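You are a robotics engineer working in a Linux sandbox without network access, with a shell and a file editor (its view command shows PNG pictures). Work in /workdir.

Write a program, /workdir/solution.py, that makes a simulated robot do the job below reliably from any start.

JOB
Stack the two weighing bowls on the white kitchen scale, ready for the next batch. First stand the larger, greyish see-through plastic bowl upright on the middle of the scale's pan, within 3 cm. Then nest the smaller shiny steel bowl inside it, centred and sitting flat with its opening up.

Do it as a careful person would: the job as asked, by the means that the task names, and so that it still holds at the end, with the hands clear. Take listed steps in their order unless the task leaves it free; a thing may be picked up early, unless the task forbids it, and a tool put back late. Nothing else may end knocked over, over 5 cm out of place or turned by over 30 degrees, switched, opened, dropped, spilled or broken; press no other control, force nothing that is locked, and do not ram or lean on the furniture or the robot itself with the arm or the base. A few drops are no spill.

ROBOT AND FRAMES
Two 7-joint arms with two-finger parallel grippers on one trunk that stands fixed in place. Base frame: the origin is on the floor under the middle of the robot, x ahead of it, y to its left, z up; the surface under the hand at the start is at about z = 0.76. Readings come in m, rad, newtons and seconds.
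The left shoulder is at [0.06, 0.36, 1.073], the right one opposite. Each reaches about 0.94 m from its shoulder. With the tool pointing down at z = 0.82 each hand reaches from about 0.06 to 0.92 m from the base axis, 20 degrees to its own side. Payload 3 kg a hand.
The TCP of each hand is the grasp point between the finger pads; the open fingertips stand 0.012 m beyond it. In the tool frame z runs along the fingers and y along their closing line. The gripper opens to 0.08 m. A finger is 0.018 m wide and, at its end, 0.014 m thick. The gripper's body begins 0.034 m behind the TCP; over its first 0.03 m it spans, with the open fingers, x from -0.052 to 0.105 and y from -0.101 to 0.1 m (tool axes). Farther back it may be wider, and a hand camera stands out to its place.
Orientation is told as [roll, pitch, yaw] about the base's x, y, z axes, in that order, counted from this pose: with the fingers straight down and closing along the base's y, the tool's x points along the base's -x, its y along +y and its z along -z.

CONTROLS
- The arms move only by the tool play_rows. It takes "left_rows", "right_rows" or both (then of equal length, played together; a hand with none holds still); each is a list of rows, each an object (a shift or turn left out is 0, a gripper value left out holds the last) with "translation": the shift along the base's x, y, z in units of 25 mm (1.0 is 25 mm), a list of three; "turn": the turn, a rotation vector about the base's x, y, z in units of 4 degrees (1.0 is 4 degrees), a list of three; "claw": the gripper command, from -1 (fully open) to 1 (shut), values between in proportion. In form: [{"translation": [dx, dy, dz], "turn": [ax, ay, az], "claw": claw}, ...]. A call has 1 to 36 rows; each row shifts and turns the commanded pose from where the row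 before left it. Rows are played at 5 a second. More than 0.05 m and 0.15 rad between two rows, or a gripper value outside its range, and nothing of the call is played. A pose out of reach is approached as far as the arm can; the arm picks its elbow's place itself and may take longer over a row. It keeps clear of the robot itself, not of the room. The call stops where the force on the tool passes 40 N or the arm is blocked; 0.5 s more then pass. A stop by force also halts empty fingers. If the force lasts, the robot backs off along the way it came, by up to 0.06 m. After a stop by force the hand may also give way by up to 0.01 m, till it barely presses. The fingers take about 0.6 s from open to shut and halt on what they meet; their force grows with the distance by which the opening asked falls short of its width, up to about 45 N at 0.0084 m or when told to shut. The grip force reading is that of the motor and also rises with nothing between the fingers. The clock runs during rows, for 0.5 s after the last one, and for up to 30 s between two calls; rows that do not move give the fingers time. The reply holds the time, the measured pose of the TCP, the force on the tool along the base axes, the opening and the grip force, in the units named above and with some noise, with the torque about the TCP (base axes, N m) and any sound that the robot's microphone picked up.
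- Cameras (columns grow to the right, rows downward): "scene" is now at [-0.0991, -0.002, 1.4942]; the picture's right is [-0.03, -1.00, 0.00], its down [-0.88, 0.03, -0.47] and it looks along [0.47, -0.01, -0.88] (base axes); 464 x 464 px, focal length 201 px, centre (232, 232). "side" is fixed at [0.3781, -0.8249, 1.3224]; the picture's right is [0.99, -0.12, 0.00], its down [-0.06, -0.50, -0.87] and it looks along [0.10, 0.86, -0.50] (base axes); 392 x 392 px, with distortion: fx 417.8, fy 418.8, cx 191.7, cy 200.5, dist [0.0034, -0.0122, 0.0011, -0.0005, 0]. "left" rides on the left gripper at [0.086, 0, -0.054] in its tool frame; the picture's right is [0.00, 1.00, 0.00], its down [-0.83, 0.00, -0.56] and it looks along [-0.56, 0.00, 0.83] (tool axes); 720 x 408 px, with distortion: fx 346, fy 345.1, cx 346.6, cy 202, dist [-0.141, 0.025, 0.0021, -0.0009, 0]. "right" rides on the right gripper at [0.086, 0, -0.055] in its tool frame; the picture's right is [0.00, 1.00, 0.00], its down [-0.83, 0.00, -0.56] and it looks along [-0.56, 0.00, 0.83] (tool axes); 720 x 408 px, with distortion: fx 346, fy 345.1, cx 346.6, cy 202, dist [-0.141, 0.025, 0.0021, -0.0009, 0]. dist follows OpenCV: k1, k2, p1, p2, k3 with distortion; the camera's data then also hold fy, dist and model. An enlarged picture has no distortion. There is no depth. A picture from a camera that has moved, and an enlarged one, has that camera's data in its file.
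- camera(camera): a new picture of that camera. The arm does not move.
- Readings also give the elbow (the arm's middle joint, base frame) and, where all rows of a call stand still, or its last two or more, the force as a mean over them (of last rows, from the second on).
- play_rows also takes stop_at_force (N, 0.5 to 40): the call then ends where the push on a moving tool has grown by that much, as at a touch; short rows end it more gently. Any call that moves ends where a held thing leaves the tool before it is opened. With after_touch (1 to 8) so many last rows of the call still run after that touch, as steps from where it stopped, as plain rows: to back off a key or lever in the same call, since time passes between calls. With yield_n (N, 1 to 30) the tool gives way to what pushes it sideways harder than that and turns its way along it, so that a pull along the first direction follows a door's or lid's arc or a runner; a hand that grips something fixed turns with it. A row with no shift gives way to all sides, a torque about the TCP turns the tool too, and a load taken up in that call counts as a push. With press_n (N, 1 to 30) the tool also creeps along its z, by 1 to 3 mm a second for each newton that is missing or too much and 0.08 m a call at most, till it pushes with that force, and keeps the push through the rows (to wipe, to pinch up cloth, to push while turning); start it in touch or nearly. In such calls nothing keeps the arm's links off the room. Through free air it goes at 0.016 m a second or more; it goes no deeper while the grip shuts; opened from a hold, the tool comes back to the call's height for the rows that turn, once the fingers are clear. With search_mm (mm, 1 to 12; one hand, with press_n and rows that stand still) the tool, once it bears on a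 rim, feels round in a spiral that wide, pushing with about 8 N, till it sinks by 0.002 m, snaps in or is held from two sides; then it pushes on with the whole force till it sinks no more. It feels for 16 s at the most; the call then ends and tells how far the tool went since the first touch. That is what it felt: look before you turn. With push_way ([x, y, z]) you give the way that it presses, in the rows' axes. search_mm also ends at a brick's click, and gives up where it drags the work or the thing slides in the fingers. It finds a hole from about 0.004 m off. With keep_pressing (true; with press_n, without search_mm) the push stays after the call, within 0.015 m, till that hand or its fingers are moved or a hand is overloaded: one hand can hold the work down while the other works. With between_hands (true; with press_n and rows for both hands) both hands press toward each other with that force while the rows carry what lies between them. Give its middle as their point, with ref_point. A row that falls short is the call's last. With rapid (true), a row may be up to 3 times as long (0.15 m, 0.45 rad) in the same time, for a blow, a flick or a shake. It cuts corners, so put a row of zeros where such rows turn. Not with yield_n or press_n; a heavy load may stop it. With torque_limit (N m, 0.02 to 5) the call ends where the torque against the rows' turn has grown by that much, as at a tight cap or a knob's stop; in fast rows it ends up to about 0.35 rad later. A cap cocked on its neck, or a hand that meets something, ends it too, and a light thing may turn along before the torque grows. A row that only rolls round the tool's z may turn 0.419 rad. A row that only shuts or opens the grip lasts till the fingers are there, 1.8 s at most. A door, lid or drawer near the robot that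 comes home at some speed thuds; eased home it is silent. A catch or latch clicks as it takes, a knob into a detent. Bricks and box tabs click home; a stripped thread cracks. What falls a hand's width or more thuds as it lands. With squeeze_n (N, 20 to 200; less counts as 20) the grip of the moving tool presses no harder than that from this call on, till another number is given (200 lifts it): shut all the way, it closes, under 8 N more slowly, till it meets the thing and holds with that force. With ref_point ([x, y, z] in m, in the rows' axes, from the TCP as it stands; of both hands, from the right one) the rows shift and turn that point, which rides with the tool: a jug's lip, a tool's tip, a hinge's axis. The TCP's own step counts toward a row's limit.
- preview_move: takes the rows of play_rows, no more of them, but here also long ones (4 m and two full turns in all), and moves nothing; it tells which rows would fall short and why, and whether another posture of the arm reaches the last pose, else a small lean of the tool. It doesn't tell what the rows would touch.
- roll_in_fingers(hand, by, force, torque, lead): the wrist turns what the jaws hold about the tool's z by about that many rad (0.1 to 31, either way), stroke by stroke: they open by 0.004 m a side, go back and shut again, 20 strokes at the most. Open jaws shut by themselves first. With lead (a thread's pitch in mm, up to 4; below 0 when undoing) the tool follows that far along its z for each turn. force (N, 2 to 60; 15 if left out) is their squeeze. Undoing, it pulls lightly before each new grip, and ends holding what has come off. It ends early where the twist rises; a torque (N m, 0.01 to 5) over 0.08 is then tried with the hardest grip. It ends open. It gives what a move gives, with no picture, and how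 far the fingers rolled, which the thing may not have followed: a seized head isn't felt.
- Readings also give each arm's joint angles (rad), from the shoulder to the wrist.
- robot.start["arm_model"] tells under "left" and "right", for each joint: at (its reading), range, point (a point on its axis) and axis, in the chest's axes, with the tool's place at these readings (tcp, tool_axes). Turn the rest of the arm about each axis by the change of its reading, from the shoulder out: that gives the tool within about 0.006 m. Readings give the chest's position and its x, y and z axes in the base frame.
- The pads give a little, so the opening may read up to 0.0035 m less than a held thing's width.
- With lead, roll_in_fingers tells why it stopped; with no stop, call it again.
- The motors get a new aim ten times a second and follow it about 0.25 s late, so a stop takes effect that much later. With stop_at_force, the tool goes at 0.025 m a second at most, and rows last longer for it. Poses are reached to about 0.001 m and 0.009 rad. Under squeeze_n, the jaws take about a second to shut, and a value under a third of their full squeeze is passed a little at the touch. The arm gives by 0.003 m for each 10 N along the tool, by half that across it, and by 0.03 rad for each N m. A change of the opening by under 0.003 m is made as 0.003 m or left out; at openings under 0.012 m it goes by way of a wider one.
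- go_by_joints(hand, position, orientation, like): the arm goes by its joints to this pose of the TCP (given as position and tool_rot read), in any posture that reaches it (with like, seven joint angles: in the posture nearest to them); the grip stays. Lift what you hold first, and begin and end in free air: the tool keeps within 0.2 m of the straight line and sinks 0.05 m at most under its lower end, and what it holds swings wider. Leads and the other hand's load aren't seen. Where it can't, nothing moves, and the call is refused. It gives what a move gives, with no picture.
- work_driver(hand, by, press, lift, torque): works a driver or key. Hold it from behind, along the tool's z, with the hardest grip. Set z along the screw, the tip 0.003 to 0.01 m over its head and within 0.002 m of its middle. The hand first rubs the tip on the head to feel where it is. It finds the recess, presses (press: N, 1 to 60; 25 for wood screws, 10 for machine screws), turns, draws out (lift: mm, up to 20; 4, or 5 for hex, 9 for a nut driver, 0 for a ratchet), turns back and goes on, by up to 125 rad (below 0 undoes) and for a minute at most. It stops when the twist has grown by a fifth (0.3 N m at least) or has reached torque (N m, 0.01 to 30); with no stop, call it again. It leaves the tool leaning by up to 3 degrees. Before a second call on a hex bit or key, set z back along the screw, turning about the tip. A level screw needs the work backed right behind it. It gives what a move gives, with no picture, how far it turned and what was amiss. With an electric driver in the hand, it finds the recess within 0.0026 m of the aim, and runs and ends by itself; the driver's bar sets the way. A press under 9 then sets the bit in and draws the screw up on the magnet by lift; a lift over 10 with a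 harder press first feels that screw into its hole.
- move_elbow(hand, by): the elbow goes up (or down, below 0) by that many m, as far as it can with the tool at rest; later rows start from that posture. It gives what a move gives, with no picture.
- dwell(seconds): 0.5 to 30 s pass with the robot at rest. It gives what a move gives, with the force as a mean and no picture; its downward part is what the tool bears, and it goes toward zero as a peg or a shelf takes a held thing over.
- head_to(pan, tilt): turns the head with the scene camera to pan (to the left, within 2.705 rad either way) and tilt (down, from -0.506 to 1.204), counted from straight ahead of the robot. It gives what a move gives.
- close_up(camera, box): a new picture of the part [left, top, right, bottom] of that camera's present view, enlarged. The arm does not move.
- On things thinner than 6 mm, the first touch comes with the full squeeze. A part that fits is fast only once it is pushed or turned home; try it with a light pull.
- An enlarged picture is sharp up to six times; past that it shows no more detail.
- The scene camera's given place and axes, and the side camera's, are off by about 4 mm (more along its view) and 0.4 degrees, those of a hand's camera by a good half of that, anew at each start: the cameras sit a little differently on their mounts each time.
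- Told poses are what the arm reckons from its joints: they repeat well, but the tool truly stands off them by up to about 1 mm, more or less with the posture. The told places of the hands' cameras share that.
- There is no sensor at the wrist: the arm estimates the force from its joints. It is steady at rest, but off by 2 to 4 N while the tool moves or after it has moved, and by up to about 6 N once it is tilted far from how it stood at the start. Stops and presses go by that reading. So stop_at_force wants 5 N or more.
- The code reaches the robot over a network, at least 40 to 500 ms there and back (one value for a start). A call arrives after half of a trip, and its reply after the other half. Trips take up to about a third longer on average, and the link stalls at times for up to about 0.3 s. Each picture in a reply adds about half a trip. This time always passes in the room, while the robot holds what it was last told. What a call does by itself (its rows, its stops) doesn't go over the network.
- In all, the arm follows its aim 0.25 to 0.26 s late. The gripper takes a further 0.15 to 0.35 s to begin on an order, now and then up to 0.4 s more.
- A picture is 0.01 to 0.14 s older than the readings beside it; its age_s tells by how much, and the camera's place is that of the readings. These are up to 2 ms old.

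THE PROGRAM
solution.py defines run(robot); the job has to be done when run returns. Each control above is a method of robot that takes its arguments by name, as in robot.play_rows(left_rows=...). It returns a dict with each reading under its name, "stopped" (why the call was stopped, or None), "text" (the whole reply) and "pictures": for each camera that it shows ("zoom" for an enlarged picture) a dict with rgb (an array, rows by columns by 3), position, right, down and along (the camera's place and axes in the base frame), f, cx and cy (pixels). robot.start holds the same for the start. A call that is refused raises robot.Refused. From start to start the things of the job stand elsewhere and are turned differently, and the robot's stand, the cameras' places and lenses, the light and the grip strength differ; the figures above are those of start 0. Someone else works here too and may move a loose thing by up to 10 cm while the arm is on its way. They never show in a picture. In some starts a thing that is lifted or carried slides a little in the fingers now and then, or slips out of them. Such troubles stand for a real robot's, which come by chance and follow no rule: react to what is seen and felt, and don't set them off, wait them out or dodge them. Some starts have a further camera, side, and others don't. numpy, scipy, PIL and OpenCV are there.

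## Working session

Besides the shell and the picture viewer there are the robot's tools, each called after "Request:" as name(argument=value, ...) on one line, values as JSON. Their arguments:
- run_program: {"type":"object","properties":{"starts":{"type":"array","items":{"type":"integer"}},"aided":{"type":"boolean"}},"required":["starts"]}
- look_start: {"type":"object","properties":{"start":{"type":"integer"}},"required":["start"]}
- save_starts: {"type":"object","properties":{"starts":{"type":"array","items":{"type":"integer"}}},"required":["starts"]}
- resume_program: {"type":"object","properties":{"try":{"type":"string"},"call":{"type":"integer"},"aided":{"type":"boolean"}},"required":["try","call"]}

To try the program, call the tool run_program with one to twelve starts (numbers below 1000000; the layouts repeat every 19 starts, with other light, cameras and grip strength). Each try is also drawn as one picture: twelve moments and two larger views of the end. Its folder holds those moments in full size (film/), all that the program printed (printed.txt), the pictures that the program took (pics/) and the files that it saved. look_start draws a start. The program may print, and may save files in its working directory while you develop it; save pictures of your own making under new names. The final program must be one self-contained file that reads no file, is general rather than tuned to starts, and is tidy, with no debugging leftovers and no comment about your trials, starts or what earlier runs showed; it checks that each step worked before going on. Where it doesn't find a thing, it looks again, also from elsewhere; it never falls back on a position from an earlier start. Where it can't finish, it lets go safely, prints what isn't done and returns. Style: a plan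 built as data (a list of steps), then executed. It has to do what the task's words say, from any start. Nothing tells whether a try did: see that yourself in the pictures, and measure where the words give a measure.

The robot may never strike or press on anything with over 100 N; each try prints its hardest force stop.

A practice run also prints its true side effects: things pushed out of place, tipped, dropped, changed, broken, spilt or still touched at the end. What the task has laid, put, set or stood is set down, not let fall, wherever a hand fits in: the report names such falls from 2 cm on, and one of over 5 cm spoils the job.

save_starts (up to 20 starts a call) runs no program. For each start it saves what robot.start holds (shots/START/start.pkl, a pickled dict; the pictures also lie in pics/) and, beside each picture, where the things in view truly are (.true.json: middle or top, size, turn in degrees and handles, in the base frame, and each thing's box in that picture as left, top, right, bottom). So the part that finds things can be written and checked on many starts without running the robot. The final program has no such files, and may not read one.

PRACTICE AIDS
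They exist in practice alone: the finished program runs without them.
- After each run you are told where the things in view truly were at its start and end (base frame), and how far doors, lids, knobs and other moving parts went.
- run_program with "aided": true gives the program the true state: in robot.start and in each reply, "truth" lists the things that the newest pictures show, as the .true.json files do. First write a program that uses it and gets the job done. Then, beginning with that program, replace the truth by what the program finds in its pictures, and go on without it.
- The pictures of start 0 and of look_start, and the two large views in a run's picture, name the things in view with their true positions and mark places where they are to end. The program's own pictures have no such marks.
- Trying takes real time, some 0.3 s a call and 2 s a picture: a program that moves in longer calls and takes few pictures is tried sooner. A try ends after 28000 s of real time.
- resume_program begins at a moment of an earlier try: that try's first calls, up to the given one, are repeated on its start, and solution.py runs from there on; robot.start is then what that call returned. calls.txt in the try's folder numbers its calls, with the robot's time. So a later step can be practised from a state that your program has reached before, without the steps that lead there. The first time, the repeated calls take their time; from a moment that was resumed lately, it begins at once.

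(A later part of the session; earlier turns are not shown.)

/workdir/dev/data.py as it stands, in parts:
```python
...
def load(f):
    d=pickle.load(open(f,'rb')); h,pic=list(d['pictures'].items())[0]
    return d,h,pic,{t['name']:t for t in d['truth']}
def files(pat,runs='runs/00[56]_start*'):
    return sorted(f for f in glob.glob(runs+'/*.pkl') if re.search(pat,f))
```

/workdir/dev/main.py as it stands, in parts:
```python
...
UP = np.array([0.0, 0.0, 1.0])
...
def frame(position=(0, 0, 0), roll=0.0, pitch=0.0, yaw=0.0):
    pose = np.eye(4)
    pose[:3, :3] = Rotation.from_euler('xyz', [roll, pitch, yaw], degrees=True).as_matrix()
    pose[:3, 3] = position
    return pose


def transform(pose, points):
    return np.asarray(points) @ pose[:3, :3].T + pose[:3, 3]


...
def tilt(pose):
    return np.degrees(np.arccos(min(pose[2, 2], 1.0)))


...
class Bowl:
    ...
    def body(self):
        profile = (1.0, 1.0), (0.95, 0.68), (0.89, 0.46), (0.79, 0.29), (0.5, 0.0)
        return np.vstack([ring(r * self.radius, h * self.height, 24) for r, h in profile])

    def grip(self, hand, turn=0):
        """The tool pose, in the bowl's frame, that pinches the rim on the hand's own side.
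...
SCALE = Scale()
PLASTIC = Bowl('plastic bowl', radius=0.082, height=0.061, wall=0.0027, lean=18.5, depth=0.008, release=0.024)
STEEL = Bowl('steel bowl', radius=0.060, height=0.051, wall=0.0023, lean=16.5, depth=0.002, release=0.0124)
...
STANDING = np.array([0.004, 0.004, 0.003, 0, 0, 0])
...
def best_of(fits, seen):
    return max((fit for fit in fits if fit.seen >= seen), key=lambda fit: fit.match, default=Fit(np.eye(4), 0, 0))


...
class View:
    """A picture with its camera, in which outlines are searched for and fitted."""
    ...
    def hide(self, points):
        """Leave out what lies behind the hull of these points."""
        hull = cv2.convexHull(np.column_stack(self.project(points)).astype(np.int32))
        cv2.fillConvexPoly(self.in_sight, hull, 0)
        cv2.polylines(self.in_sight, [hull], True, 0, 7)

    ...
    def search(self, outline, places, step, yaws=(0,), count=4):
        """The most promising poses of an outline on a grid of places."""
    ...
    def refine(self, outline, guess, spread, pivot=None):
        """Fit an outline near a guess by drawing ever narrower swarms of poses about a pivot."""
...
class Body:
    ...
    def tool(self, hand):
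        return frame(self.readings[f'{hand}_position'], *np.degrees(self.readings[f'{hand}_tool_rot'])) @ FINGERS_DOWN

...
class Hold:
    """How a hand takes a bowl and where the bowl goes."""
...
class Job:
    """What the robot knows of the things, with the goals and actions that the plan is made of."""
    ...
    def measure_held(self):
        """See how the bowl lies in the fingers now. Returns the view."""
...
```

```bash
cd /workdir && cat -n dev/main.py | sed -n 420,800p
```

```text
   420	    # Goals
   421	
   422	    def knows_all(self):
   423	        return len(self.where) == 3
   424	
   425	    def steel_is_inside(self):
   426	        return self.knows_all() and apart(self.where[STEEL], self.where[PLASTIC]) < 0.06
   427	
   428	    def plastic_is_on_pan(self):
   429	        if not self.knows_all():
   430	            return False
   431	        limit = 0.025 if self.steel_is_inside() else 0.012
   432	        return apart(self.where[PLASTIC], self.seat(PLASTIC)) < limit and tilt(self.where[PLASTIC]) < 4
   433	
   434	    def plastic_can_be_lifted(self):
   435	        return self.plastic_is_on_pan() or not self.steel_is_inside()
   436	
   437	    def steel_is_nested(self):
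   438	        if not self.knows_all():
   439	            return False
   440	        steel, seat = self.where[STEEL], self.seat(STEEL)
   441	        return apart(steel, seat) < 0.007 and abs(steel[2, 3] - seat[2, 3]) < 0.006 and tilt(steel) < 4
   442	
   443	    def seat(self, bowl):
   444	        """Where a bowl belongs."""
   445	        if bowl is PLASTIC:
   446	            return frame([*(self.where[SCALE] @ SCALE.pan)[:2, 3], SCALE.top])
   447	        return frame(self.where[PLASTIC][:3, 3] + NESTED_RISE * UP)
   448	
   449	    # Looking
   450	
   451	    def footing(self, bowl, places):
   452	        """The height of a bowl's foot if it stands at these places."""
   453	        height = np.full(len(places), TABLE)
   454	        if SCALE in self.where:
   455	            on_scale = abs(transform(np.linalg.inv(self.where[SCALE]), places)[:, :2]) < SCALE.size / 2
   456	            height[on_scale.all(1)] = SCALE.top
   457	        if bowl is STEEL and PLASTIC in self.where:
   458	            height[np.linalg.norm(places[:, :2] - self.where[PLASTIC][:2, 3], axis=1) < 0.03] += NESTED_RISE
   459	        return height
   460	
   461	    def spot(self, view, thing, middle, reach, seen=0.55):
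   462	        """Look for a thing in an area. Returns its pose as seen, or None, and notes where it is."""
   463	        if thing is SCALE:
   464	            pose = spot_scale(view, middle, reach, seen)
   465	            if pose is not None:
   466	                self.where[SCALE] = pose
   467	            return pose
   468	        places = grid(middle, reach, 0.004)
   469	        if thing is STEEL and PLASTIC in self.where and self.where[PLASTIC][2, 3] < TABLE + 0.005:
   470	            places = places[np.linalg.norm(places[:, :2] - self.where[PLASTIC][:2, 3], axis=1) > PLASTIC.radius]
   471	        places[:, 2] = self.footing(thing, places)
   472	        fit = spot_bowl(view, thing, places, seen)
   473	        if fit is None:
   474	            return None
   475	        self.where[thing] = fit.pose.copy()
   476	        footing = self.footing(thing, fit.pose[None, :3, 3])[0]
   477	        if tilt(fit.pose) < 1 and abs(fit.pose[2, 3] - footing) < 0.01:
   478	            self.where[thing][2, 3] = footing
   479	        return fit.pose
   480	
   481	    def spot_again(self, view, thing, near, seen=0.55):
   482	        pose = self.spot(view, thing, near[:2, 3], NEARBY, seen)
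   483	        if pose is None:
   484	            self.where.pop(thing, None)
   485	            raise Setback(f'the {thing.name} is not where it was')
   486	        return pose
   487	
   488	    def views(self):
   489	        """Ever new views of the table: from the hand at work, from the head, then from above."""
   490	        if self.hold:
   491	            yield self.body.hand_view(self.hold.hand)
   492	        self.body.park(*SIDE)
   493	        for pan, dip in HEAD_LOOKS:
   494	            yield self.body.head_view(pan, dip)
   495	        for hand, pose in HAND_LOOKS:
   496	            self.body.move(hand, pose @ FINGERS_DOWN)
   497	            yield self.body.hand_view(hand)
   498	            self.body.park(hand)
   499	
   500	    def find(self):
   501	        """Look for every thing whose place is not known, and closely at what is on the scale."""
   502	        missing = [thing for thing in (SCALE, PLASTIC, STEEL) if thing not in self.where]
   503	        for view in self.views():
   504	            for thing in missing:
   505	                if thing not in self.where:
   506	                    self.spot(view, thing, *WORKSPACE)
   507	            if self.knows_all():
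   508	                break
   509	        self.hold = None
   510	        if not self.knows_all():
   511	            raise Setback('cannot find the ' + ' or the '.join(t.name for t in missing if t not in self.where))
   512	        if self.free_spot is None:
   513	            self.free_spot = frame([*self.where[PLASTIC][:2, 3], TABLE])
   514	        if any(apart(self.where[thing], self.where[SCALE]) < 0.08 for thing in missing):
   515	            self.inspect()
   516	
   517	    def inspect(self):
   518	        """Measure the scale and the bowls on it, all in one picture from above."""
   519	        pan = self.seat(PLASTIC)
   520	        hand, other = sorted(SIDE, key=lambda hand: apart(SHOULDER[hand], pan))
   521	        expected = {bowl: self.where.pop(bowl) for bowl in (PLASTIC, STEEL) if apart(self.where[bowl], pan) < 0.1}
   522	        self.body.park(other)
   523	        self.body.move(hand, frame(pan[:3, 3] + [-0.09, 0, 0.21]) @ FINGERS_DOWN, opening=FULLY_OPEN)
   524	        view = self.body.hand_view(hand)
   525	        for bowl, pose in expected.items():
   526	            self.spot_again(view, bowl, pose)
   527	        for bowl in expected:
   528	            view.hide(transform(self.where[bowl], bowl.body))
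   529	        self.spot_again(view, SCALE, self.where[SCALE], seen=0.4)
   530	
   531	    # Picking up
   532	
   533	    def room(self, bowl, hand, turn):
   534	        """How far the outer finger and the gripper's body stay from the other bowl's rim, up to 0.04 m."""
   535	        out = -SIDE[hand]
   536	        corners = [(0, out * 0.02, -0.005)] + [(x, out * y, -0.034) for x in (-0.05, 0.02, 0.1) for y in (0.05, 0.1)]
   537	        points = transform(self.where[bowl] @ bowl.grip(hand, turn), corners)
   538	        rim = transform(self.where[OTHER[bowl]], OTHER[bowl].outline[0])
   539	        return min(np.linalg.norm(points[:, None] - rim, axis=2).min(), 0.04)
   540	
   541	    def plan_hold(self, bowl, goal):
   542	        """A hand and grip that reach the bowl and its goal with some way to spare, or None."""
   543	        origin = self.where[bowl]
   544	
   545	        def stretch(hand):
   546	            return max(apart(SHOULDER[hand], origin), apart(SHOULDER[hand], goal))
   547	
   548	        def about(tool, hand):
   549	            away = (tool - SHOULDER[hand])[:3, 3] * [1, 1, 0] / apart(tool, SHOULDER[hand])
   550	            return [frame(0.08 * UP) @ tool, frame(0.012 * away) @ tool, frame(-0.012 * away) @ tool]
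   551	
   552	        for hand in sorted((hand for hand in SIDE if stretch(hand) < 0.95), key=stretch):
   553	            self.body.park(*(other for other in SIDE if other != hand))
   554	            for pick_turn in sorted(PICK_TURNS, key=lambda turn: -round(self.room(bowl, hand, turn) / 0.003)):
   555	                grip = origin @ bowl.grip(hand, pick_turn)
   556	                picking = [backed(grip, 0.12), *about(grip, hand)]
   557	                if not self.body.can_reach(hand, picking):
   558	                    continue
   559	                for place_turn in PLACE_TURNS:
   560	                    if self.body.can_reach(hand, picking + about(goal @ bowl.grip(hand, place_turn), hand)):
   561	                        return Hold(bowl, hand, pick_turn, place_turn, origin, goal)
   562	        return None
   563	
   564	    def choose_hold(self, bowl, aside=False):
   565	        """Take the bowl to its seat; if it is in the way or no hand reaches both, to the free spot."""
   566	        self.hold = None if aside else self.plan_hold(bowl, self.seat(bowl))
   567	        if self.hold is None and apart(self.where[OTHER[bowl]], self.free_spot) > 0.15:
   568	            self.hold = self.plan_hold(bowl, self.free_spot)
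   569	        if self.hold is None:
   570	            raise Setback(f'no hand can move the {bowl.name}')
   571	
   572	    def approach(self):
   573	        """Close in on the rim, looking again at each stop, till the fingers straddle the wall."""
   574	        hold = self.hold
   575	        bowl, hand = hold.bowl, hold.hand
   576	        grip = bowl.grip(hand, hold.pick_turn)
   577	        opening = bowl.release if self.steel_is_inside() else 0.036
   578	        for distance in (0.12, 0.035, 0.035, 0.035):
   579	            aimed_at = self.where[bowl]
   580	            self.body.move(hand, backed(aimed_at @ grip, distance), opening=opening)
   581	            as_seen = self.spot_again(self.body.hand_view(hand), bowl, aimed_at, seen=0.45)
   582	            shift = apart(self.where[bowl], aimed_at)
   583	            if shift > 0.03:
   584	                raise Setback(f'the {bowl.name} has been moved')
   585	            if distance < 0.1 and shift < 0.004:
   586	                break
   587	        else:
   588	            raise Setback(f'the {bowl.name} does not stand still')
   589	        hold.origin = self.where[bowl]
   590	        # The known height of what the bowl stands on tells how far the camera is off in height.
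   591	        self.body.mount[hand] += self.body.tool(hand)[2, :3] * (hold.origin[2, 3] - as_seen[2, 3])
   592	        self.body.move(hand, hold.origin @ grip, pace=0.005, stop_at_force=8)
   593	
   594	    def grasp(self):
   595	        hold = self.hold
   596	        self.body.set_fingers(hold.hand, 0.0)
   597	        if not 0.001 < self.body.opening(hold.hand) < 0.01:
   598	            self.body.set_fingers(hold.hand, hold.bowl.release)
   599	            raise Setback(f'the fingers missed the rim of the {hold.bowl.name}')
   600	        hold.in_hand = np.linalg.inv(hold.bowl.grip(hold.hand))
   601	        rise = 0.012 if apart(hold.origin, hold.goal) < 0.03 else 0.03
   602	        self.move_held([frame(rise * UP) @ self.body.tool(hold.hand)], pace=0.012)
   603	        self.measure_held()
   604	        # The wall lies between the pads, which tells how far the camera is off sideways.
   605	        rim = transform(hold.in_hand, ring(hold.bowl.radius - 0.0015, hold.bowl.height, 360))
   606	        sideways = self.body.tool(hold.hand)[:3, :3].T @ (self.body.tool(hold.hand)[:3, 1] * [1, 1, 0])
   607	        correction = -rim[np.linalg.norm(rim, axis=1).argmin(), 1] * sideways / sideways[1]
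   608	        self.body.mount[hold.hand] += correction
   609	        hold.in_hand[:3, 3] += correction
   610	
   611	    # Carrying and setting down
   612	
   613	    def check_grip(self):
   614	        if self.body.opening(self.hold.hand) < 0.001:
   615	            self.hold.in_hand = None
   616	            raise Setback(f'the {self.hold.bowl.name} slipped out of the fingers')
   617	
   618	    def move_held(self, poses, pace=0.025):
   619	        try:
   620	            self.body.move(self.hold.hand, *poses, pace=pace)
   621	        finally:
   622	            self.check_grip()
   623	
   624	    def held_pose(self):
   625	        return self.body.tool(self.hold.hand) @ self.hold.in_hand
   626	
   627	    def measure_held(self):
   628	        """See how the bowl lies in the fingers now. Returns the view."""
   629	        hold = self.hold
   630	        view, tool = self.body.hand_view(hold.hand), self.body.tool(hold.hand)
   631	        fit = best_of((view.refine(hold.bowl.outline, self.held_pose(), wide * IN_HAND, tool) for wide in (1, 2)), 0.25)
   632	        if fit.match < 0.55:
   633	            self.body.call('dwell', seconds=0.5)
   634	            self.check_grip()
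   635	            raise Setback(f'the {hold.bowl.name} does not lie in the hand as it should')
   636	        hold.in_hand = np.linalg.inv(tool) @ fit.pose
   637	        return view
   638	
   639	    def route(self, end, end_turn):
   640	        """Tool poses that carry the bowl to above a point: low, but over the other bowl where it is near."""
   641	        hold, other = self.hold, OTHER[self.hold.bowl]
   642	        start = self.held_pose()
   643	        turn = SIDE[hold.hand] * np.degrees(np.arctan2(start[1, 0], start[0, 0]))
   644	        poses = []
   645	        for share in np.linspace(0, 1, int(np.linalg.norm(end[:2] - start[:2, 3]) / 0.024) + 2):
   646	            foot = (1 - share) * start[:3, 3] + share * end
   647	            foot[2] = CARRY_HEIGHT
   648	            if other in self.where:
   649	                gap = apart(frame(foot), self.where[other]) - hold.bowl.radius - other.radius
   650	                foot[2] = max(foot[2], self.where[other][2, 3] + other.height + 0.016 - max(gap - 0.02, 0))
   651	            poses.append(hold.tool_for(foot, (1 - share) * turn + share * end_turn))
   652	        return poses
   653	
   654	    def carry(self):
   655	        """Bring the bowl over its goal, checking the grip on the way and the goal on arrival."""
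   656	        hold = self.hold
   657	        start, end = self.held_pose()[:3, 3], hold.goal[:3, 3]
   658	        length = apart(hold.origin, hold.goal)
   659	        if length < 0.03:
   660	            hold.place_turn = hold.pick_turn
   661	            return
   662	        if length > 0.3:
   663	            self.move_held(self.route(end + (start - end) * 0.23 / length, hold.place_turn))
   664	            self.measure_held()
   665	        self.move_held(self.route(end, hold.place_turn))
   666	        view = self.measure_held()
   667	        if hold.goal is self.free_spot:
   668	            return
   669	        if hold.bowl is STEEL:
   670	            view.hide(transform(self.held_pose(), STEEL.body))
   671	            self.spot_again(view, PLASTIC, self.where[PLASTIC], seen=0.3)
   672	            if apart(self.where[PLASTIC], self.seat(PLASTIC)) > 0.025:
   673	                raise Setback('the plastic bowl has left the middle of the pan')
   674	            hold.goal = self.seat(STEEL)
   675	        elif view.refine(SCALE.outline, self.where[SCALE], LYING_FLAT).match < 0.5:
   676	            del self.where[SCALE]
   677	            raise Setback('the scale is not where it was')
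   678	
   679	    def set_down(self):
   680	        """Lower the bowl level onto its goal till it is seen or felt to stand, then let go."""
   681	        hold = self.hold
   682	        goal = hold.goal[:3, 3]
   683	        for _ in range(4):
   684	            if self.held_pose()[2, 3] - goal[2] > 0.028:
   685	                over = np.array([*goal[:2], self.held_pose()[2, 3]])
   686	                self.move_held([hold.tool_for(foot, hold.place_turn) for foot in (over, goal + 0.015 * UP)], pace=0.015)
   687	                self.measure_held()
   688	            path = [hold.tool_for(goal + height * UP, hold.place_turn) for height in (0.006, -0.001)]
   689	            touched = self.body.play(hold.hand, path, pace=0.004, stop_at_force=8)
   690	            self.check_grip()
   691	            self.measure_held()
   692	            if self.held_pose()[2, 3] - goal[2] < (0.007 if touched else 0.003):
   693	                return self.release()
   694	        raise Setback(f'the {hold.bowl.name} does not come down')
   695	
   696	    def release(self):
   697	        hold = self.hold
   698	        self.where[hold.bowl] = frame(self.held_pose()[:3, 3])
   699	        self.body.set_fingers(hold.hand, hold.bowl.release)
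   700	        hold.in_hand = None
   701	        self.body.back_off(hold.hand)
   702	
   703	    def check_placing(self):
   704	        hold = self.hold
   705	        if hold.goal is self.free_spot:
   706	            self.spot_again(self.body.hand_view(hold.hand), hold.bowl, hold.goal)
   707	        else:
   708	            self.inspect()
   709	        self.hold = None
   710	
   711	    # Getting out of trouble
   712	
   713	    def put_back(self):
   714	        """Return a held bowl to where it was taken from, or else lower it where it is."""
   715	        hold = self.hold
   716	        try:
   717	            if apart(self.held_pose(), hold.origin) > 0.03 and hold.origin[2, 3] < SCALE.top:
   718	                self.move_held(self.route(hold.origin[:3, 3], hold.pick_turn))
   719	        except Setback as setback:
   720	            print(f'Setback: {setback}.')
   721	        if hold.in_hand is not None:
   722	            foot = self.held_pose()[:3, 3]
   723	            drop = foot[2] - self.footing(hold.bowl, foot[None])[0] + 0.003
   724	            self.body.play(hold.hand, [frame(-drop * UP) @ self.body.tool(hold.hand)], pace=0.004, stop_at_force=8)
   725	            self.release()
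   726	
   727	    def let_go(self):
   728	        """Free the hand at work safely, and forget the place of the bowl that it was after."""
   729	        if self.hold:
   730	            if self.hold.in_hand is not None:
   731	                self.put_back()
   732	            self.body.back_off(self.hold.hand)
   733	            self.body.set_fingers(self.hold.hand, FULLY_OPEN)
   734	            self.where.pop(self.hold.bowl, None)
   735	
   736	
   737	# ---------------------------------------------------------------------------- the plan
   738	
   739	@dataclass(frozen=True)
   740	class Step:
   741	    text: str
   742	    goal: Callable
   743	    actions: tuple      # each is a method of Job, followed by its arguments
   744	    tries: int
   745	
   746	
   747	MOVE_BOWL = (Job.approach,), (Job.grasp,), (Job.carry,), (Job.set_down,), (Job.check_placing,)
   748	
   749	PLAN = [
   750	    Step('find the scale and both bowls', Job.knows_all, ((Job.find,),), tries=14),
   751	    Step('take the steel bowl out of a misplaced plastic bowl', Job.plastic_can_be_lifted,
   752	         ((Job.choose_hold, STEEL, True), *MOVE_BOWL), tries=4),
   753	    Step('stand the plastic bowl on the middle of the pan', Job.plastic_is_on_pan,
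   754	         ((Job.choose_hold, PLASTIC), *MOVE_BOWL), tries=8),
   755	    Step('nest the steel bowl in the plastic bowl, centred and flat', Job.steel_is_nested,
   756	         ((Job.choose_hold, STEEL), *MOVE_BOWL), tries=8),
   757	]
   758	
   759	
   760	def attempt(action, *arguments):
   761	    """Run an action and tell whether it went through."""
   762	    try:
   763	        action(*arguments)
   764	        return True
   765	    except Setback as setback:
   766	        print(f'Setback: {setback}.')
   767	        return False
   768	
   769	
   770	def run(robot):
   771	    job = Job(robot)
   772	    tries_left = {step: step.tries for step in PLAN}
   773	    while True:
   774	        open_steps = [step for step in PLAN if not step.goal(job)]
   775	        if not open_steps or not tries_left[open_steps[0]]:
   776	            break
   777	        step = open_steps[0]
   778	        tries_left[step] -= 1
   779	        print(f'Step: {step.text}.')
   780	        if not all(attempt(action, job, *arguments) for action, *arguments in step.actions):
   781	            attempt(job.let_go)
   782	    for hand in SIDE:
   783	        attempt(job.body.park, hand)
   784	    for step in open_steps:
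   785	        print(f'Not done: {step.text}.')
   786	    if not open_steps:
   787	        print(f'Done: the plastic bowl stands {1000 * apart(job.where[PLASTIC], job.seat(PLASTIC)):.0f} mm from the '
   788	              f"pan's middle, the steel bowl {1000 * apart(job.where[STEEL], job.seat(STEEL)):.0f} mm from its centre.")
```

```bash
cd /workdir && cat dev/footer.py dev/data.py dev/build.sh dev/sum.py; ls runs; ls runs/008_start13 | head -80
```

```text
# ======================= development logging =======================
import pickle as _pickle, sys as _sys
_L = dict(n=0, truth={}, job=None)
def _r(a, k=3): return np.round(np.asarray(a, float), k).tolist()
def _truth(rep):
    for t in rep.get('truth') or []:
        _L['truth'][t['name']] = t
_call = Body.call
def _logged_call(self, control, **a):
    rep = _call(self, control, **a); _truth(rep)
    if control in ('camera', 'close_up'):
        _L['n'] += 1
        fr, names = _sys._getframe(1), []
        while fr and len(names) < 4: names.append(fr.f_code.co_name); fr = fr.f_back
        tag = [n for n in names if n in ('approach', 'grasp', 'carry', 'set_down', 'inspect', 'find', 'check_placing')]
        h = _L['job'].hold
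        d = dict(self.readings); d['truth'] = list(_L['truth'].values()); d['mount'] = {k: v.copy() for k, v in self.mount.items()}
        d['where'] = {k.name: v for k, v in _L['job'].where.items()}; d['in_hand'] = h and h.in_hand
        d.pop('arm_model', None)
        name = f"{_L['n']:02d}_{tag[0] if tag else 'x'}_{h.bowl.name[0] if h else 'x'}"
        _pickle.dump(d, open(name + '.pkl', 'wb')); print('  pic', name, 't', self.readings.get('time'))
    elif control == 'preview_move':
        if 'every row' not in rep['text']: print('   no:', rep['text'][:110])
    elif control == 'play_rows':
        hand = 'left' if 'left_rows' in a else 'right'
        if rep['stopped']: print('   STOP', rep['stopped'][:120], _r(rep[hand + '_position']), 'F', rep[hand + '_wrist_force'], 'w', rep[hand + '_grip_width'])
    return rep
Body.call = _logged_call
def _err(thing, pose):
    t = _L['truth'].get('kitchen scale' if thing is SCALE else thing.name)
    if not t: return ''
    c = transform(pose, [0, 0, -0.009 if thing is SCALE else thing.height / 2])
    return f"err {_r((c - t['centre']) * 1000, 0)} true tilt {t['tilt']}"
_best_of = best_of
def best_of(fits, seen):
    fits = list(fits); b = _best_of(fits, seen)
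    _L.setdefault('m', []).append('/'.join('%.2f' % f.match for f in fits) + ' s%.2f' % b.seen)
    return b
_spot = Job.spot
def _logged_spot(self, view, thing, *a, **k):
    _L['m'] = []; p = _spot(self, view, thing, *a, **k)
    print('    spot', thing.name, None if p is None else f'{_r(p[:3, 3])} tilt {tilt(p):.1f} {_err(thing, p)}', _L['m'])
    return p
Job.spot = _logged_spot
_refine = View.refine
def _logged_refine(self, outline, guess, spread, pivot=None):
    f = _refine(self, outline, guess, spread, pivot)
    if outline is SCALE.display_and_button: _L.setdefault('m', []).append('mark%.2f' % f.match)
    if outline is SCALE.outline and _sys._getframe(1).f_code.co_name == 'carry': print('    scale-over %.2f seen %.2f' % (f.match, f.seen), _err(SCALE, f.pose))
    return f
View.refine = _logged_refine
_mh = Job.measure_held
def _logged_mh(self):
    _L['m'] = []
    try: return _mh(self)
    finally:
        h = self.hold
        if h.in_hand is not None:
            p = self.held_pose(); rim = transform(h.in_hand, ring(h.bowl.radius - 0.0015, h.bowl.height, 360)); q = rim[np.linalg.norm(rim, axis=1).argmin()]
            print('    held', _r(p[:3, 3]), f'tilt {tilt(p):.1f}', _err(h.bowl, p), 'rim', _r(q * 1000, 1), 'w', self.body.opening(h.hand), 'Fz', self.body.readings[h.hand + '_wrist_force'][2], _L['m'], 'mount', _r(self.body.mount[h.hand] * 1000, 1))
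Job.measure_held = _logged_mh
_ph = Job.plan_hold
def _logged_ph(self, bowl, goal):
    h = _ph(self, bowl, goal); print('    hold', h and (h.hand, h.pick_turn, h.place_turn, _r(goal[:3, 3]))); return h
Job.plan_hold = _logged_ph
_init = Job.__init__
def _logged_init(self, robot):
    _init(self, robot); _L['job'] = self; _truth(robot.start)
Job.__init__ = _logged_init
_run = run
def run(robot):
    _run(robot)
    T = _L['truth']
    if 'steel bowl' in T:
        p, s = T['plastic bowl'], T['steel bowl']
        print('RESULT pan', _r(1000 * (np.array(p['centre']) - T['kitchen scale pan']['top']), 0), 'steel', _r(1000 * (np.array(s['centre']) - p['centre']), 0), 'tilts', p['tilt'], s['tilt'], 't', _L['job'].body.readings['time'])
    print(' ' * 2500)
import glob,pickle,json,re,numpy as np
from scipy.spatial.transform import Rotation as Rot
def tool(d,h):
    T=np.eye(4); T[:3,:3]=Rot.from_euler('xyz',d[h+'_tool_rot']).as_matrix()@np.diag([-1.,1,-1]); T[:3,3]=d[h+'_position']; return T
def load(f):
    d=pickle.load(open(f,'rb')); h,pic=list(d['pictures'].items())[0]
    return d,h,pic,{t['name']:t for t in d['truth']}
def files(pat,runs='runs/00[56]_start*'):
    return sorted(f for f in glob.glob(runs+'/*.pkl') if re.search(pat,f))
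#!/bin/sh
# dev/build.sh [dev [extra.py]] : final program, or with logging
cd /workdir
if [ "$1" = dev ]; then cat dev/main.py dev/footer.py $2 > solution.py; else cp dev/main.py solution.py; fi
python3 -c "import ast;ast.parse(open('solution.py').read())"
import sys,re,glob
for d in sorted(sum((glob.glob(a) for a in sys.argv[1:]),[])):
    t=open(d+'/printed.txt').read()
    holds=re.findall(r"hold \('(\w)\w+', (-?\d+), (-?\d+)",t)
    rims=[float(x) for x in re.findall(r"rim \[[^,]+, [^,]+, ([^\]]+)\]",t)]
    print(d[5:],' '.join('%s%s/%s'%h for h in holds),'| maxrim',max(rims) if rims else None,'|',*re.findall(r'RESULT.*',t))
    for l in t.splitlines():
        if re.match(r'Setback|Not done|   STOP|Traceback|\w*Error',l) or (l.startswith('Done') and 'RESULT' not in t): print('     ',l[:170])
002_start0
003_start0
005_start2
006_start1
006_start10
006_start11
006_start12
006_start14
006_start3
006_start4
006_start5
006_start6
006_start7
006_start8
006_start9
007_start4
008_start1
008_start10
008_start13
008_start15
008_start16
008_start17
008_start18
008_start7
01_find_x.pkl
02_find_x.pkl
03_inspect_x.pkl
04_approach_p.pkl
05_approach_p.pkl
06_grasp_p.pkl
07_carry_p.pkl
08_find_p.pkl
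09_approach_p.pkl
10_approach_p.pkl
11_grasp_p.pkl
12_carry_p.pkl
13_carry_p.pkl
14_find_p.pkl
15_approach_p.pkl
16_approach_p.pkl
17_grasp_p.pkl
18_carry_p.pkl
19_carry_p.pkl
20_find_p.pkl
21_approach_p.pkl
22_approach_p.pkl
23_grasp_p.pkl
24_carry_p.pkl
25_find_p.pkl
26_approach_p.pkl
27_approach_p.pkl
28_grasp_p.pkl
29_carry_p.pkl
30_find_p.pkl
31_approach_p.pkl
32_approach_p.pkl
33_grasp_p.pkl
34_carry_p.pkl
35_carry_p.pkl
36_set_down_p.pkl
37_inspect_p.pkl
38_find_p.pkl
39_inspect_x.pkl
40_find_x.pkl
41_inspect_x.pkl
42_find_x.pkl
43_inspect_x.pkl
44_find_x.pkl
45_inspect_x.pkl
46_find_x.pkl
47_inspect_x.pkl
48_find_x.pkl
49_inspect_x.pkl
50_find_x.pkl
51_inspect_x.pkl
52_find_x.pkl
53_inspect_x.pkl
calls.txt
film
film.png
pics
printed.txt
solution.py
```

```bash
cd /workdir && cut -c1-230 runs/008_start13/printed.txt | sed -n 1,60p; cat dev/sheet.py; ls runs/006_start1 | tr '\n' ' '
```

```text
Step: find the scale and both bowls.
  pic 01_find_x t 8.7
    spot scale [0.648, -0.29, 0.781] tilt 0.0  ['0.87/0.58/0.54 s1.00', 'mark0.64', 'mark0.34']
    spot plastic bowl [0.349, -0.158, 0.762] tilt 0.0 err [3.0, 6.0, 2.0] true tilt 0 ['0.87/0.61/0.50/0.49 s1.00', '0.87 s1.00']
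    spot steel bowl None ['0.52/0.52/0.49/0.48 s1.00', '0.53/0.53/0.51/0.48 s1.00']
  pic 02_find_x t 14.2
    spot steel bowl [0.356, 0.293, 0.76] tilt 0.0 err [-2.0, 6.0, 0.0] true tilt 0 ['0.84/0.54/0.84/0.52 s1.00', '0.84 s1.00']
  pic 03_inspect_x t 18.8
    spot scale [0.642, -0.3, 0.786] tilt 0.0 err [-8.0, -0.0, 8.0] true tilt 0 ['0.91/0.63/0.52 s1.00', 'mark0.77', 'mark0.25']
Step: stand the plastic bowl on the middle of the pan.
    hold ('right', 0, -20, [0.66, -0.3, 0.778])
  pic 04_approach_p t 22.1
    spot plastic bowl [0.341, -0.166, 0.765] tilt 0.0 err [-5.0, -2.0, 5.0] true tilt 0 ['0.85/0.85/0.85/0.37 s0.83', '0.84 s0.83']
  pic 05_approach_p t 25.0
    spot plastic bowl [0.341, -0.166, 0.764] tilt 0.0 err [-5.0, -2.0, 5.0] true tilt 0 ['0.82/0.82/0.43/0.35 s0.84', '0.83 s0.84']
  pic 06_grasp_p t 30.9
    held [0.348, -0.174, 0.759] tilt 9.9 err [10.0, -0.0, -31.0] true tilt 3 rim [-0.4, -1.9, 10.8] w 0.0034 Fz -0.2 ['0.53/0.55 s0.72'] mount [-0.0, -1.3, 4.0]
  pic 07_carry_p t 33.6
    held [0.452, -0.215, 0.8] tilt 0.2 err [11.0, 4.0, -30.0] true tilt 10 rim [-0.4, 0.0, 11.4] w 0.0034 Fz 1.4 ['0.52/0.50 s0.77'] mount [-0.0, 0.6, 4.7]
Setback: the plastic bowl does not lie in the hand as it should.
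Step: find the scale and both bowls.
  pic 08_find_p t 48.0
    spot plastic bowl [0.328, -0.168, 0.76] tilt 0.0 err [-6.0, -1.0, 1.0] true tilt 0 ['0.85/0.53/0.53/0.52 s0.81', '0.84 s0.81']
Step: stand the plastic bowl on the middle of the pan.
    hold ('right', 0, -20, [0.66, -0.3, 0.778])
  pic 09_approach_p t 51.2
    spot plastic bowl [0.328, -0.167, 0.76] tilt 0.0 err [-6.0, 0.0, 1.0] true tilt 0 ['0.86/0.84/0.36/0.85 s0.91', '0.85 s0.91']
  pic 10_approach_p t 53.6
    spot plastic bowl [0.328, -0.167, 0.76] tilt 0.0 err [-6.0, 0.0, 0.0] true tilt 0 ['0.81/0.41/0.43/0.43 s0.86', '0.81 s0.86']
  pic 11_grasp_p t 59.5
    held [0.322, -0.168, 0.782] tilt 3.0 err [-7.0, 2.0, -8.0] true tilt 1 rim [-0.8, -1.0, -2.6] w 0.0027 Fz -0.3 ['0.60/0.57 s0.52'] mount [-0.0, 0.6, 4.5]
  pic 12_carry_p t 62.3
    held [0.438, -0.207, 0.788] tilt 6.6 err [-6.0, 12.0, -20.0] true tilt 4 rim [1.2, 2.7, 10.0] w 0.0027 Fz 0.4 ['0.53/0.60 s0.61'] mount [-0.0, 1.6, 4.8]
  pic 13_carry_p t 66.1
    held [0.658, -0.299, 0.799] tilt 0.1 err [-5.0, 12.0, -20.0] true tilt 10 rim [1.2, 2.7, 10.0] w 0.0027 Fz -0.1 ['0.42/0.45 s0.69'] mount [-0.0, 1.6, 4.8]
Setback: the plastic bowl does not lie in the hand as it should.
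Setback: the right hand did not arrive (out of reach).
Step: find the scale and both bowls.
  pic 14_find_p t 83.0
    spot plastic bowl [0.349, -0.176, 0.759] tilt 0.0 err [-6.0, 1.0, -0.0] true tilt 0 ['0.79/0.54/0.54/0.56 s0.99', '0.79 s0.99']
Step: stand the plastic bowl on the middle of the pan.
    hold ('right', 0, -20, [0.66, -0.3, 0.778])
  pic 15_approach_p t 86.5
    spot plastic bowl [0.349, -0.176, 0.76] tilt 0.0 err [-6.0, 1.0, 1.0] true tilt 0 ['0.85/0.85/0.37/0.85 s0.90', '0.84 s0.90']
  pic 16_approach_p t 88.8
    spot plastic bowl [0.349, -0.176, 0.76] tilt 0.0 err [-6.0, 1.0, 0.0] true tilt 0 ['0.83/0.41/0.41/0.83 s0.85', '0.83 s0.85']
  pic 17_grasp_p t 94.8
    held [0.335, -0.17, 0.775] tilt 5.6 err [-10.0, 8.0, -16.0] true tilt 2 rim [0.5, 2.7, 7.6] w 0.0027 Fz 0.2 ['0.58/0.59 s0.52'] mount [-0.0, 1.7, 4.6]
  pic 18_carry_p t 97.5
    held [0.434, -0.21, 0.791] tilt 5.3 err [-7.0, 12.0, -26.0] true tilt 8 rim [1.9, 1.4, 13.4] w 0.0027 Fz 0.2 ['0.56/0.59 s0.58'] mount [-0.0, -1.0, 3.7]
  pic 19_carry_p t 101.3
    held [0.659, -0.301, 0.799] tilt 0.2 err [-5.0, 13.0, -26.0] true tilt 13 rim [1.9, 1.4, 13.4] w 0.0027 Fz -0.5 ['0.51/0.47 s0.59'] mount [-0.0, -1.0, 3.7]
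Setback: the plastic bowl does not lie in the hand as it should.
Step: find the scale and both bowls.
  pic 20_find_p t 117.5
    spot plastic bowl [0.362, -0.185, 0.759] tilt 0.0 err [-5.0, -2.0, -0.0] true tilt 0 ['0.78/0.52/0.50/0.55 s1.00', '0.79 s1.00']
Step: stand the plastic bowl on the middle of the pan.
    hold ('right', 0, -20, [0.66, -0.3, 0.778])
  pic 21_approach_p t 120.6
    spot plastic bowl [0.362, -0.185, 0.761] tilt 0.0 err [-5.0, -2.0, 1.0] true tilt 0 ['0.82/0.82/0.36/0.35 s0.93', '0.82 s0.93']
import sys,pickle,cv2,numpy as np
def sheet(ims,cols,out,h=None):
    H=max(i.shape[0] for i in ims);W=max(i.shape[1] for i in ims)
    ims=[cv2.copyMakeBorder(i,0,H-i.shape[0],0,W-i.shape[1],0) for i in ims]
    while len(ims)%cols: ims.append(ims[0]*0)
    a=np.vstack([np.hstack(ims[i:i+cols]) for i in range(0,len(ims),cols)])
    if h: a=cv2.resize(a,None,fx=h,fy=h,interpolation=cv2.INTER_AREA if h<1 else cv2.INTER_CUBIC)
    cv2.imwrite(out,a)
if __name__=='__main__':
    ims=[]
    for f in sys.argv[4:]:
        if f.endswith('.png'): im=cv2.imread(f)
        else: im=list(pickle.load(open(f+'.pkl','rb'))['pictures'].values())[0]['rgb'][...,::-1].copy()
        cv2.putText(im,f[-22:],(5,20),0,0.6,(0,255,255),1); ims.append(im)
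    sheet(ims,int(sys.argv[2]),sys.argv[1],float(sys.argv[3]))
01_survey.pkl 02_survey.pkl 03_scale.pkl 04_hover_p.pkl 05_near_p.pkl 06_in_p.pkl 07_held_p.pkl 08_over_p.pkl 09_down_p.pkl 10_check_p.pkl 11_hover_s.pkl 12_near_s.pkl 13_in_s.pkl 14_held_s.pkl 15_held_s.pkl 16_high_s.pkl 17_over_s.pkl 18_low_s.pkl 19_down_s.pkl 20_check_s.pkl calls.txt film film.png pics printed.txt solution.py 
```

```bash
cd /workdir && python3 dev/sheet.py /tmp/s.png 2 1.0 runs/008_start13/05_approach_p runs/008_start13/06_grasp_p runs/008_start13/12_carry_p runs/008_start13/37_inspect_p
```

```text
(no output)
```

View /tmp/s.png

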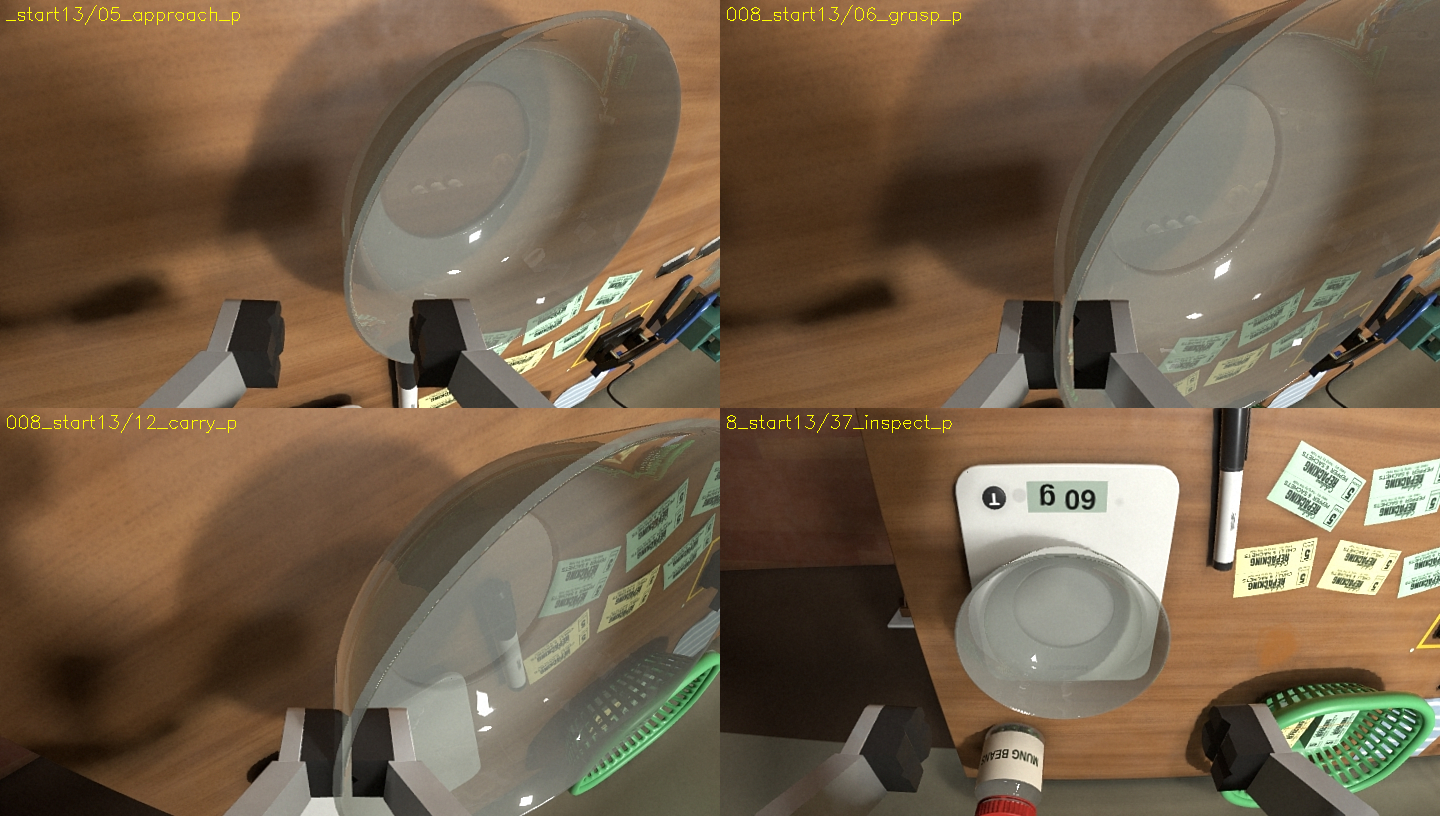

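```bash
cd /workdir && python3 - <<'E'
import sys; sys.path.insert(0,'dev')
from data import *
d,h,pic,T=load('runs/008_start13/12_carry_p.pkl')
print(h,[k for k in pic]); print(T['plastic bowl']); print(T['kitchen scale']); print(T['kitchen scale pan']); print(d['mount'],d['in_hand'])
d,h,pic,T=load('runs/006_start1/16_high_s.pkl'); print(h,list(d), list(T))
import collections,re
c=collections.Counter(re.sub(r'^\d+_','',f.split('/')[-1]) for f in files('.','runs/00[5678]_start*')); print(c)
E
cat dev/t5.py
```

```text
right ['position', 'right', 'down', 'along', 'f', 'cx', 'cy', 'fy', 'dist', 'model', 'age_s', 'rgb']
{'name': 'plastic bowl', 'centre': [0.448, -0.22, 0.839], 'size': [0.164, 0.16, 0.061], 'yaw': -151.0, 'tilt': 4, 'foot_top_z': [0.801, 0.876]}
{'name': 'kitchen scale', 'centre': [0.65, -0.3, 0.769], 'size': [0.17, 0.22, 0.018], 'yaw': -90.0, 'tilt': 0, 'foot_top_z': [0.76, 0.778]}
{'name': 'kitchen scale pan', 'top': [0.668, -0.3, 0.778], 'size': [0.146, 0.14], 'yaw': -90.0}
{'right': array([-1.82095424e-05,  1.58105224e-03,  4.83970939e-03]), 'left': array([0., 0., 0.])} [[-0.99852062  0.04111305 -0.03558483  0.00604407]
 [ 0.02589462  0.93501485  0.35366183  0.05364748]
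 [ 0.04781246  0.35221718 -0.93469622  0.08301331]
 [ 0.          0.          0.          1.        ]]
left ['stopped', 'text', 'time', 'left_position', 'left_tool_rot', 'left_wrist_force', 'left_torque', 'left_grip_width', 'left_grasp_force', 'left_joint angles', 'left_elbow', 'right_position', 'right_tool_rot', 'right_wrist_force', 'right_torque', 'right_grip_width', 'right_grasp_force', 'right_joint angles', 'right_elbow', 'chest position', 'chest axes', 'head pan, tilt', 'truth', 'pictures', 'arm_model', "right joints allow a turn about the tool's z of", "left joints allow a turn about the tool's z of", 'taken', 'left_mean force', 'right_mean force', 'stopped in row 6 (right hand)'] ['plastic bowl', 'kitchen scale pan', 'steel bowl', 'label card', 'marker pen', 'kitchen scale', 'sachet offcut', 'punch pins', 'punch lever', 'kitchen scale tare button', 'slotted basin']
Counter({'find_x.pkl': 207, 'inspect_x.pkl': 70, 'approach_p.pkl': 32, 'held_s.pkl': 27, 'survey.pkl': 26, 'carry_p.pkl': 24, 'near_p.pkl': 18, 'hover_s.pkl': 14, 'near_s.pkl': 14, 'in_s.pkl': 14, 'grasp_p.pkl': 14, 'approach_s.pkl': 14, 'scale.pkl': 13, 'hover_p.pkl': 13, 'in_p.pkl': 13, 'held_p.pkl': 13, 'over_p.pkl': 13, 'down_p.pkl': 13, 'check_p.pkl': 13, 'high_s.pkl': 13, 'over_s.pkl': 13, 'low_s.pkl': 13, 'down_s.pkl': 13, 'check_s.pkl': 13, 'find_p.pkl': 13, 'find_s.pkl': 13, 'carry_s.pkl': 12, 'set_down_s.pkl': 10, 'set_down_p.pkl': 9, 'inspect_p.pkl': 9, 'grasp_s.pkl': 6, 'inspect_s.pkl': 5, 'dropped_s.pkl': 2})
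import sys; sys.path.insert(0,'dev')
from main import *; from data import *; from sheet import sheet
def draw(im,v,pts,c):
    for u,w in zip(*v.project(pts.reshape(-1,3))): cv2.circle(im,(int(u+.5),int(w+.5)),1,c,-1)
ims=[]
d,h,pic,T=load('runs/008_start1/10_inspect_p.pkl'); v=View(pic); v.hide(transform(frame([.662,-.201,.778]),PLASTIC.body))
im=pic['rgb'][...,::-1].copy(); im[v.in_sight==0]//=2
for g,c in zip(v.search(SCALE.outline,grid([.647,-.198],NEARBY,.008)+SCALE.top*UP,.008,yaws=range(0,180,6),count=3),((0,0,255),(0,255,0),(255,0,0))):
    draw(im,v,transform(g,SCALE.outline),c); print(g[:3,3],np.degrees(np.arctan2(g[1,0],g[0,0])))
ims.append(im)
for f in files('grasp_p|carry_p','runs/008_start13')[:3]:
    d,h,pic,T=load(f); v=View(pic); im=pic['rgb'][...,::-1].copy(); draw(im,v,transform(tool(d,h)@d['in_hand'],PLASTIC.outline[0]),(0,0,255)); ims.append(im)
sheet(ims,2,'dev/a.png')
```

```bash
cd /workdir && cat > dev/mkcases.py <<'E'
"""Collect benchmark cases from all saved pictures."""
import sys; sys.path.insert(0,'dev')
from main import *; from data import *
import pickle,os
B={'p':PLASTIC,'s':STEEL}
held=[];stand=[];insp=[];head=[]
def hview(d,h,pic,mount=np.zeros(3)):
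    t=tool(d,h); v=View(pic,t[:3,:3]@mount); w=d[h+'_grip_width']
    finger = (0, 0.012), (0.014, 0.012), (0, -0.006), (0.018, -0.03), (0.04, -0.03)
    for side in (-1,1): v.hide(transform(t,[(x,side*(w/2+y),z) for x in (-.01,.01) for y,z in finger]))
    return v
for run in sorted(glob.glob(sys.argv[1])):
    mount={}; ni=nf=0
    for f in sorted(glob.glob(run+'/*.pkl')):
        tag=re.sub(r'^\d+_','',os.path.basename(f))[:-4]
        d,h,pic,T=load(f)
        k=tag.rsplit('_',1)[0]; b=B.get(tag[-1]) if '_' in tag else None
        if k in('near','approach','hover') and b and b.name in T:
            c=np.array(T[b.name]['centre']); v=hview(d,h,pic)
            fit=best_of([v.refine(b.outline,frame(c-UP*b.height/2),s*STANDING) for s in (1,2)],0)
            err=transform(fit.pose,[0,0,b.height/2])-c
            if fit.match>.72 and np.linalg.norm(err)<.012: mount[h]=-tool(d,h)[:3,:3].T@err
            stand.append(dict(f=f,bowl=tag[-1]))
        if k in('held','high','over','low','down','grasp','carry','set_down') and b and b.name in T and d[h+'_grip_width']>0.001 and d[h+'_grip_width']<0.01:
            held.append(dict(f=f,bowl=tag[-1],mount=mount.get(h,np.zeros(3))))
        if k in('check','inspect','scale'):
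            ni+=1
            if ni<=4: insp.append(dict(f=f))
        if k in('find','survey') and h=='zoom':
            nf+=1
            if nf<=8: head.append(dict(f=f))
pickle.dump(dict(held=held,stand=stand,insp=insp,head=head),open(sys.argv[2],'wb'))
print(len(held),len(stand),len(insp),len(head))
E
time python3 dev/mkcases.py 'runs/00[5678]_start*' dev/cases.pkl
cat > dev/bench.py <<'E'
import sys,importlib,time,pickle,os; sys.path.insert(0,'dev')
os.environ['OMP_NUM_THREADS']='1'; os.environ['OPENBLAS_NUM_THREADS']='1'
import numpy as np, cv2; cv2.setNumThreads(1)
from data import *
from multiprocessing import Pool
M=importlib.import_module(os.environ.get('MOD','main'))
C=pickle.load(open(os.environ.get('CASES','dev/cases.pkl'),'rb'))
B={'p':M.PLASTIC,'s':M.STEEL}
class FakeRobot:
    Refused=KeyError
    def __init__(s,d): s.start=d; s.d=d
    def camera(s,camera): return s.d
    def dwell(s,seconds): return s.d
def job(d,h=None,mount=None):
    j=M.Job(FakeRobot(d))
    if mount is not None: j.body.mount[h]=np.array(mount)
    return j
def r(a,k=0): return np.round(np.asarray(a,float),k).tolist()
def cerr(b,pose,T): return (M.transform(pose,[0,0,b.height/2])-T[b.name]['centre'])*1000
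def scale_pose(T):
    t=T['kitchen scale']; return M.frame([*t['centre'][:2],M.SCALE.top],yaw=t['yaw']+90)
E
```

```text
192 105 72 48
real	0m39.933s
user	0m37.360s
sys	0m0.669s
```

```bash
cd /workdir && cat > dev/b_held.py <<'E'
from bench import *
def one(c):
    d,h,pic,T=load(c['f']); b=B[c['bowl']]; out=[]
    rng=np.random.default_rng(abs(hash(c['f'][5:].encode().hex().__len__()))+sum(c['f'].encode()))
    t0=time.time()
    for k in range(int(os.environ.get('N',3))):
        j=job(d,h,c['mount']*(1 if k!=2 else 0.3))
        ih=np.linalg.inv(b.grip(h))
        if k: ih=M.frame([rng.uniform(-.005,.005),0,rng.uniform(-.007,.004)],rng.uniform(-2,2),rng.uniform(-7,7),rng.uniform(-4,4))@ih
        j.hold=M.Hold(b,h,0,0,np.eye(4),np.eye(4),ih)
        m=[]; bo=M.best_of
        def spy(fits,seen):
            x=bo(fits,seen); m.append(x); return x
        M.best_of=spy
        try: j.measure_held(); ok=True
        except M.Setback: ok=False
        M.best_of=bo
        p=j.body.tool(h)@(np.linalg.inv(j.body.tool(h))@m[-1].pose)
        e=cerr(b,p,T)
        if k==2: e=e+1000*j.body.tool(h)[:3,:3]@(0.7*c['mount'])
        out.append((ok,m[-1].match,m[-1].seen,e,M.tilt(p)-T[b.name]['tilt']))
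    return c,out,(time.time()-t0)/len(out)
if __name__=='__main__':
    cs=[c for c in C['held'] if re.search(sys.argv[1] if len(sys.argv)>1 else '.',c['f'])]
    R=Pool(2).map(one,cs,4)
    for bowl in 'ps':
        A=[(c,k,o) for c,out,_ in R if c['bowl']==bowl for k,o in enumerate(out)]
        if not A: continue
        e=np.array([np.linalg.norm(o[3]) for _,_,o in A]); m=np.array([o[1] for _,_,o in A]); ok=np.array([o[0] for _,_,o in A]); tl=np.abs([o[4] for _,_,o in A])
        good=e<5
        print(bowl,'n',len(A),'bad',(~good).sum(),'bad&accepted',(~good&ok).sum(),'good&rejected',(good&~ok).sum(),'err med/90/99',r(np.percentile(e[good],[50,90,99]),1),'tilt',r(np.percentile(tl[good],[50,90,99]),1),'match good',r(np.percentile(m[good],[0,2,10,50]),2),'bad',r(np.sort(m[~good])[::-1][:6],2))
        for c,k,o in [a for a,g in zip(A,good) if not g][:int(os.environ.get('SHOW',8))]: print('   ',c['f'][5:],k,o[0],'%.2f s%.2f'%o[1:3],r(o[3]),r(o[4],1))
    print('time',np.mean([t for _,_,t in R]))
E
time python3 dev/b_held.py
```

```text
p n 258 bad 21 bad&accepted 17 good&rejected 0 err med/90/99 [1.4, 2.7, 4.0] tilt [0.4, 0.8, 1.4] match good [0.58, 0.7, 0.73, 0.78] bad [0.73, 0.73, 0.64, 0.62, 0.62, 0.62]
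    006_start4/09_held_p.pkl 2 True 0.62 s0.49 [-0.0, 2.0, -6.0] 2.6
    006_start4/11_down_p.pkl 2 True 0.73 s0.50 [4.0, 4.0, -2.0] -0.6
    007_start4/12_grasp_p.pkl 1 True 0.59 s0.61 [-2.0, 2.0, -16.0] 7.4
    007_start4/13_carry_p.pkl 1 False 0.43 s0.67 [10.0, -5.0, -2.0] 5.6
    007_start4/13_carry_p.pkl 2 True 0.64 s0.55 [6.0, 3.0, -5.0] -2.3
    008_start13/06_grasp_p.pkl 0 True 0.61 s0.46 [-4.0, 6.0, -12.0] -0.7
    008_start13/06_grasp_p.pkl 1 True 0.73 s0.41 [2.0, 4.0, -3.0] 1.8
    008_start13/07_carry_p.pkl 0 True 0.58 s0.62 [2.0, 3.0, -15.0] -5.7
s n 318 bad 2 bad&accepted 2 good&rejected 0 err med/90/99 [1.2, 2.6, 4.5] tilt [0.5, 1.1, 1.3] match good [0.69, 0.71, 0.74, 0.78] bad [0.8, 0.8]
    005_start2/16_high_s.pkl 0 True 0.80 s0.69 [4.0, -2.0, -2.0] 0.9
    005_start2/16_high_s.pkl 2 True 0.80 s0.67 [4.0, -2.0, -3.0] 1.1
time 0.385543503281143
real	1m51.827s
user	3m6.248s
sys	0m13.567s
```

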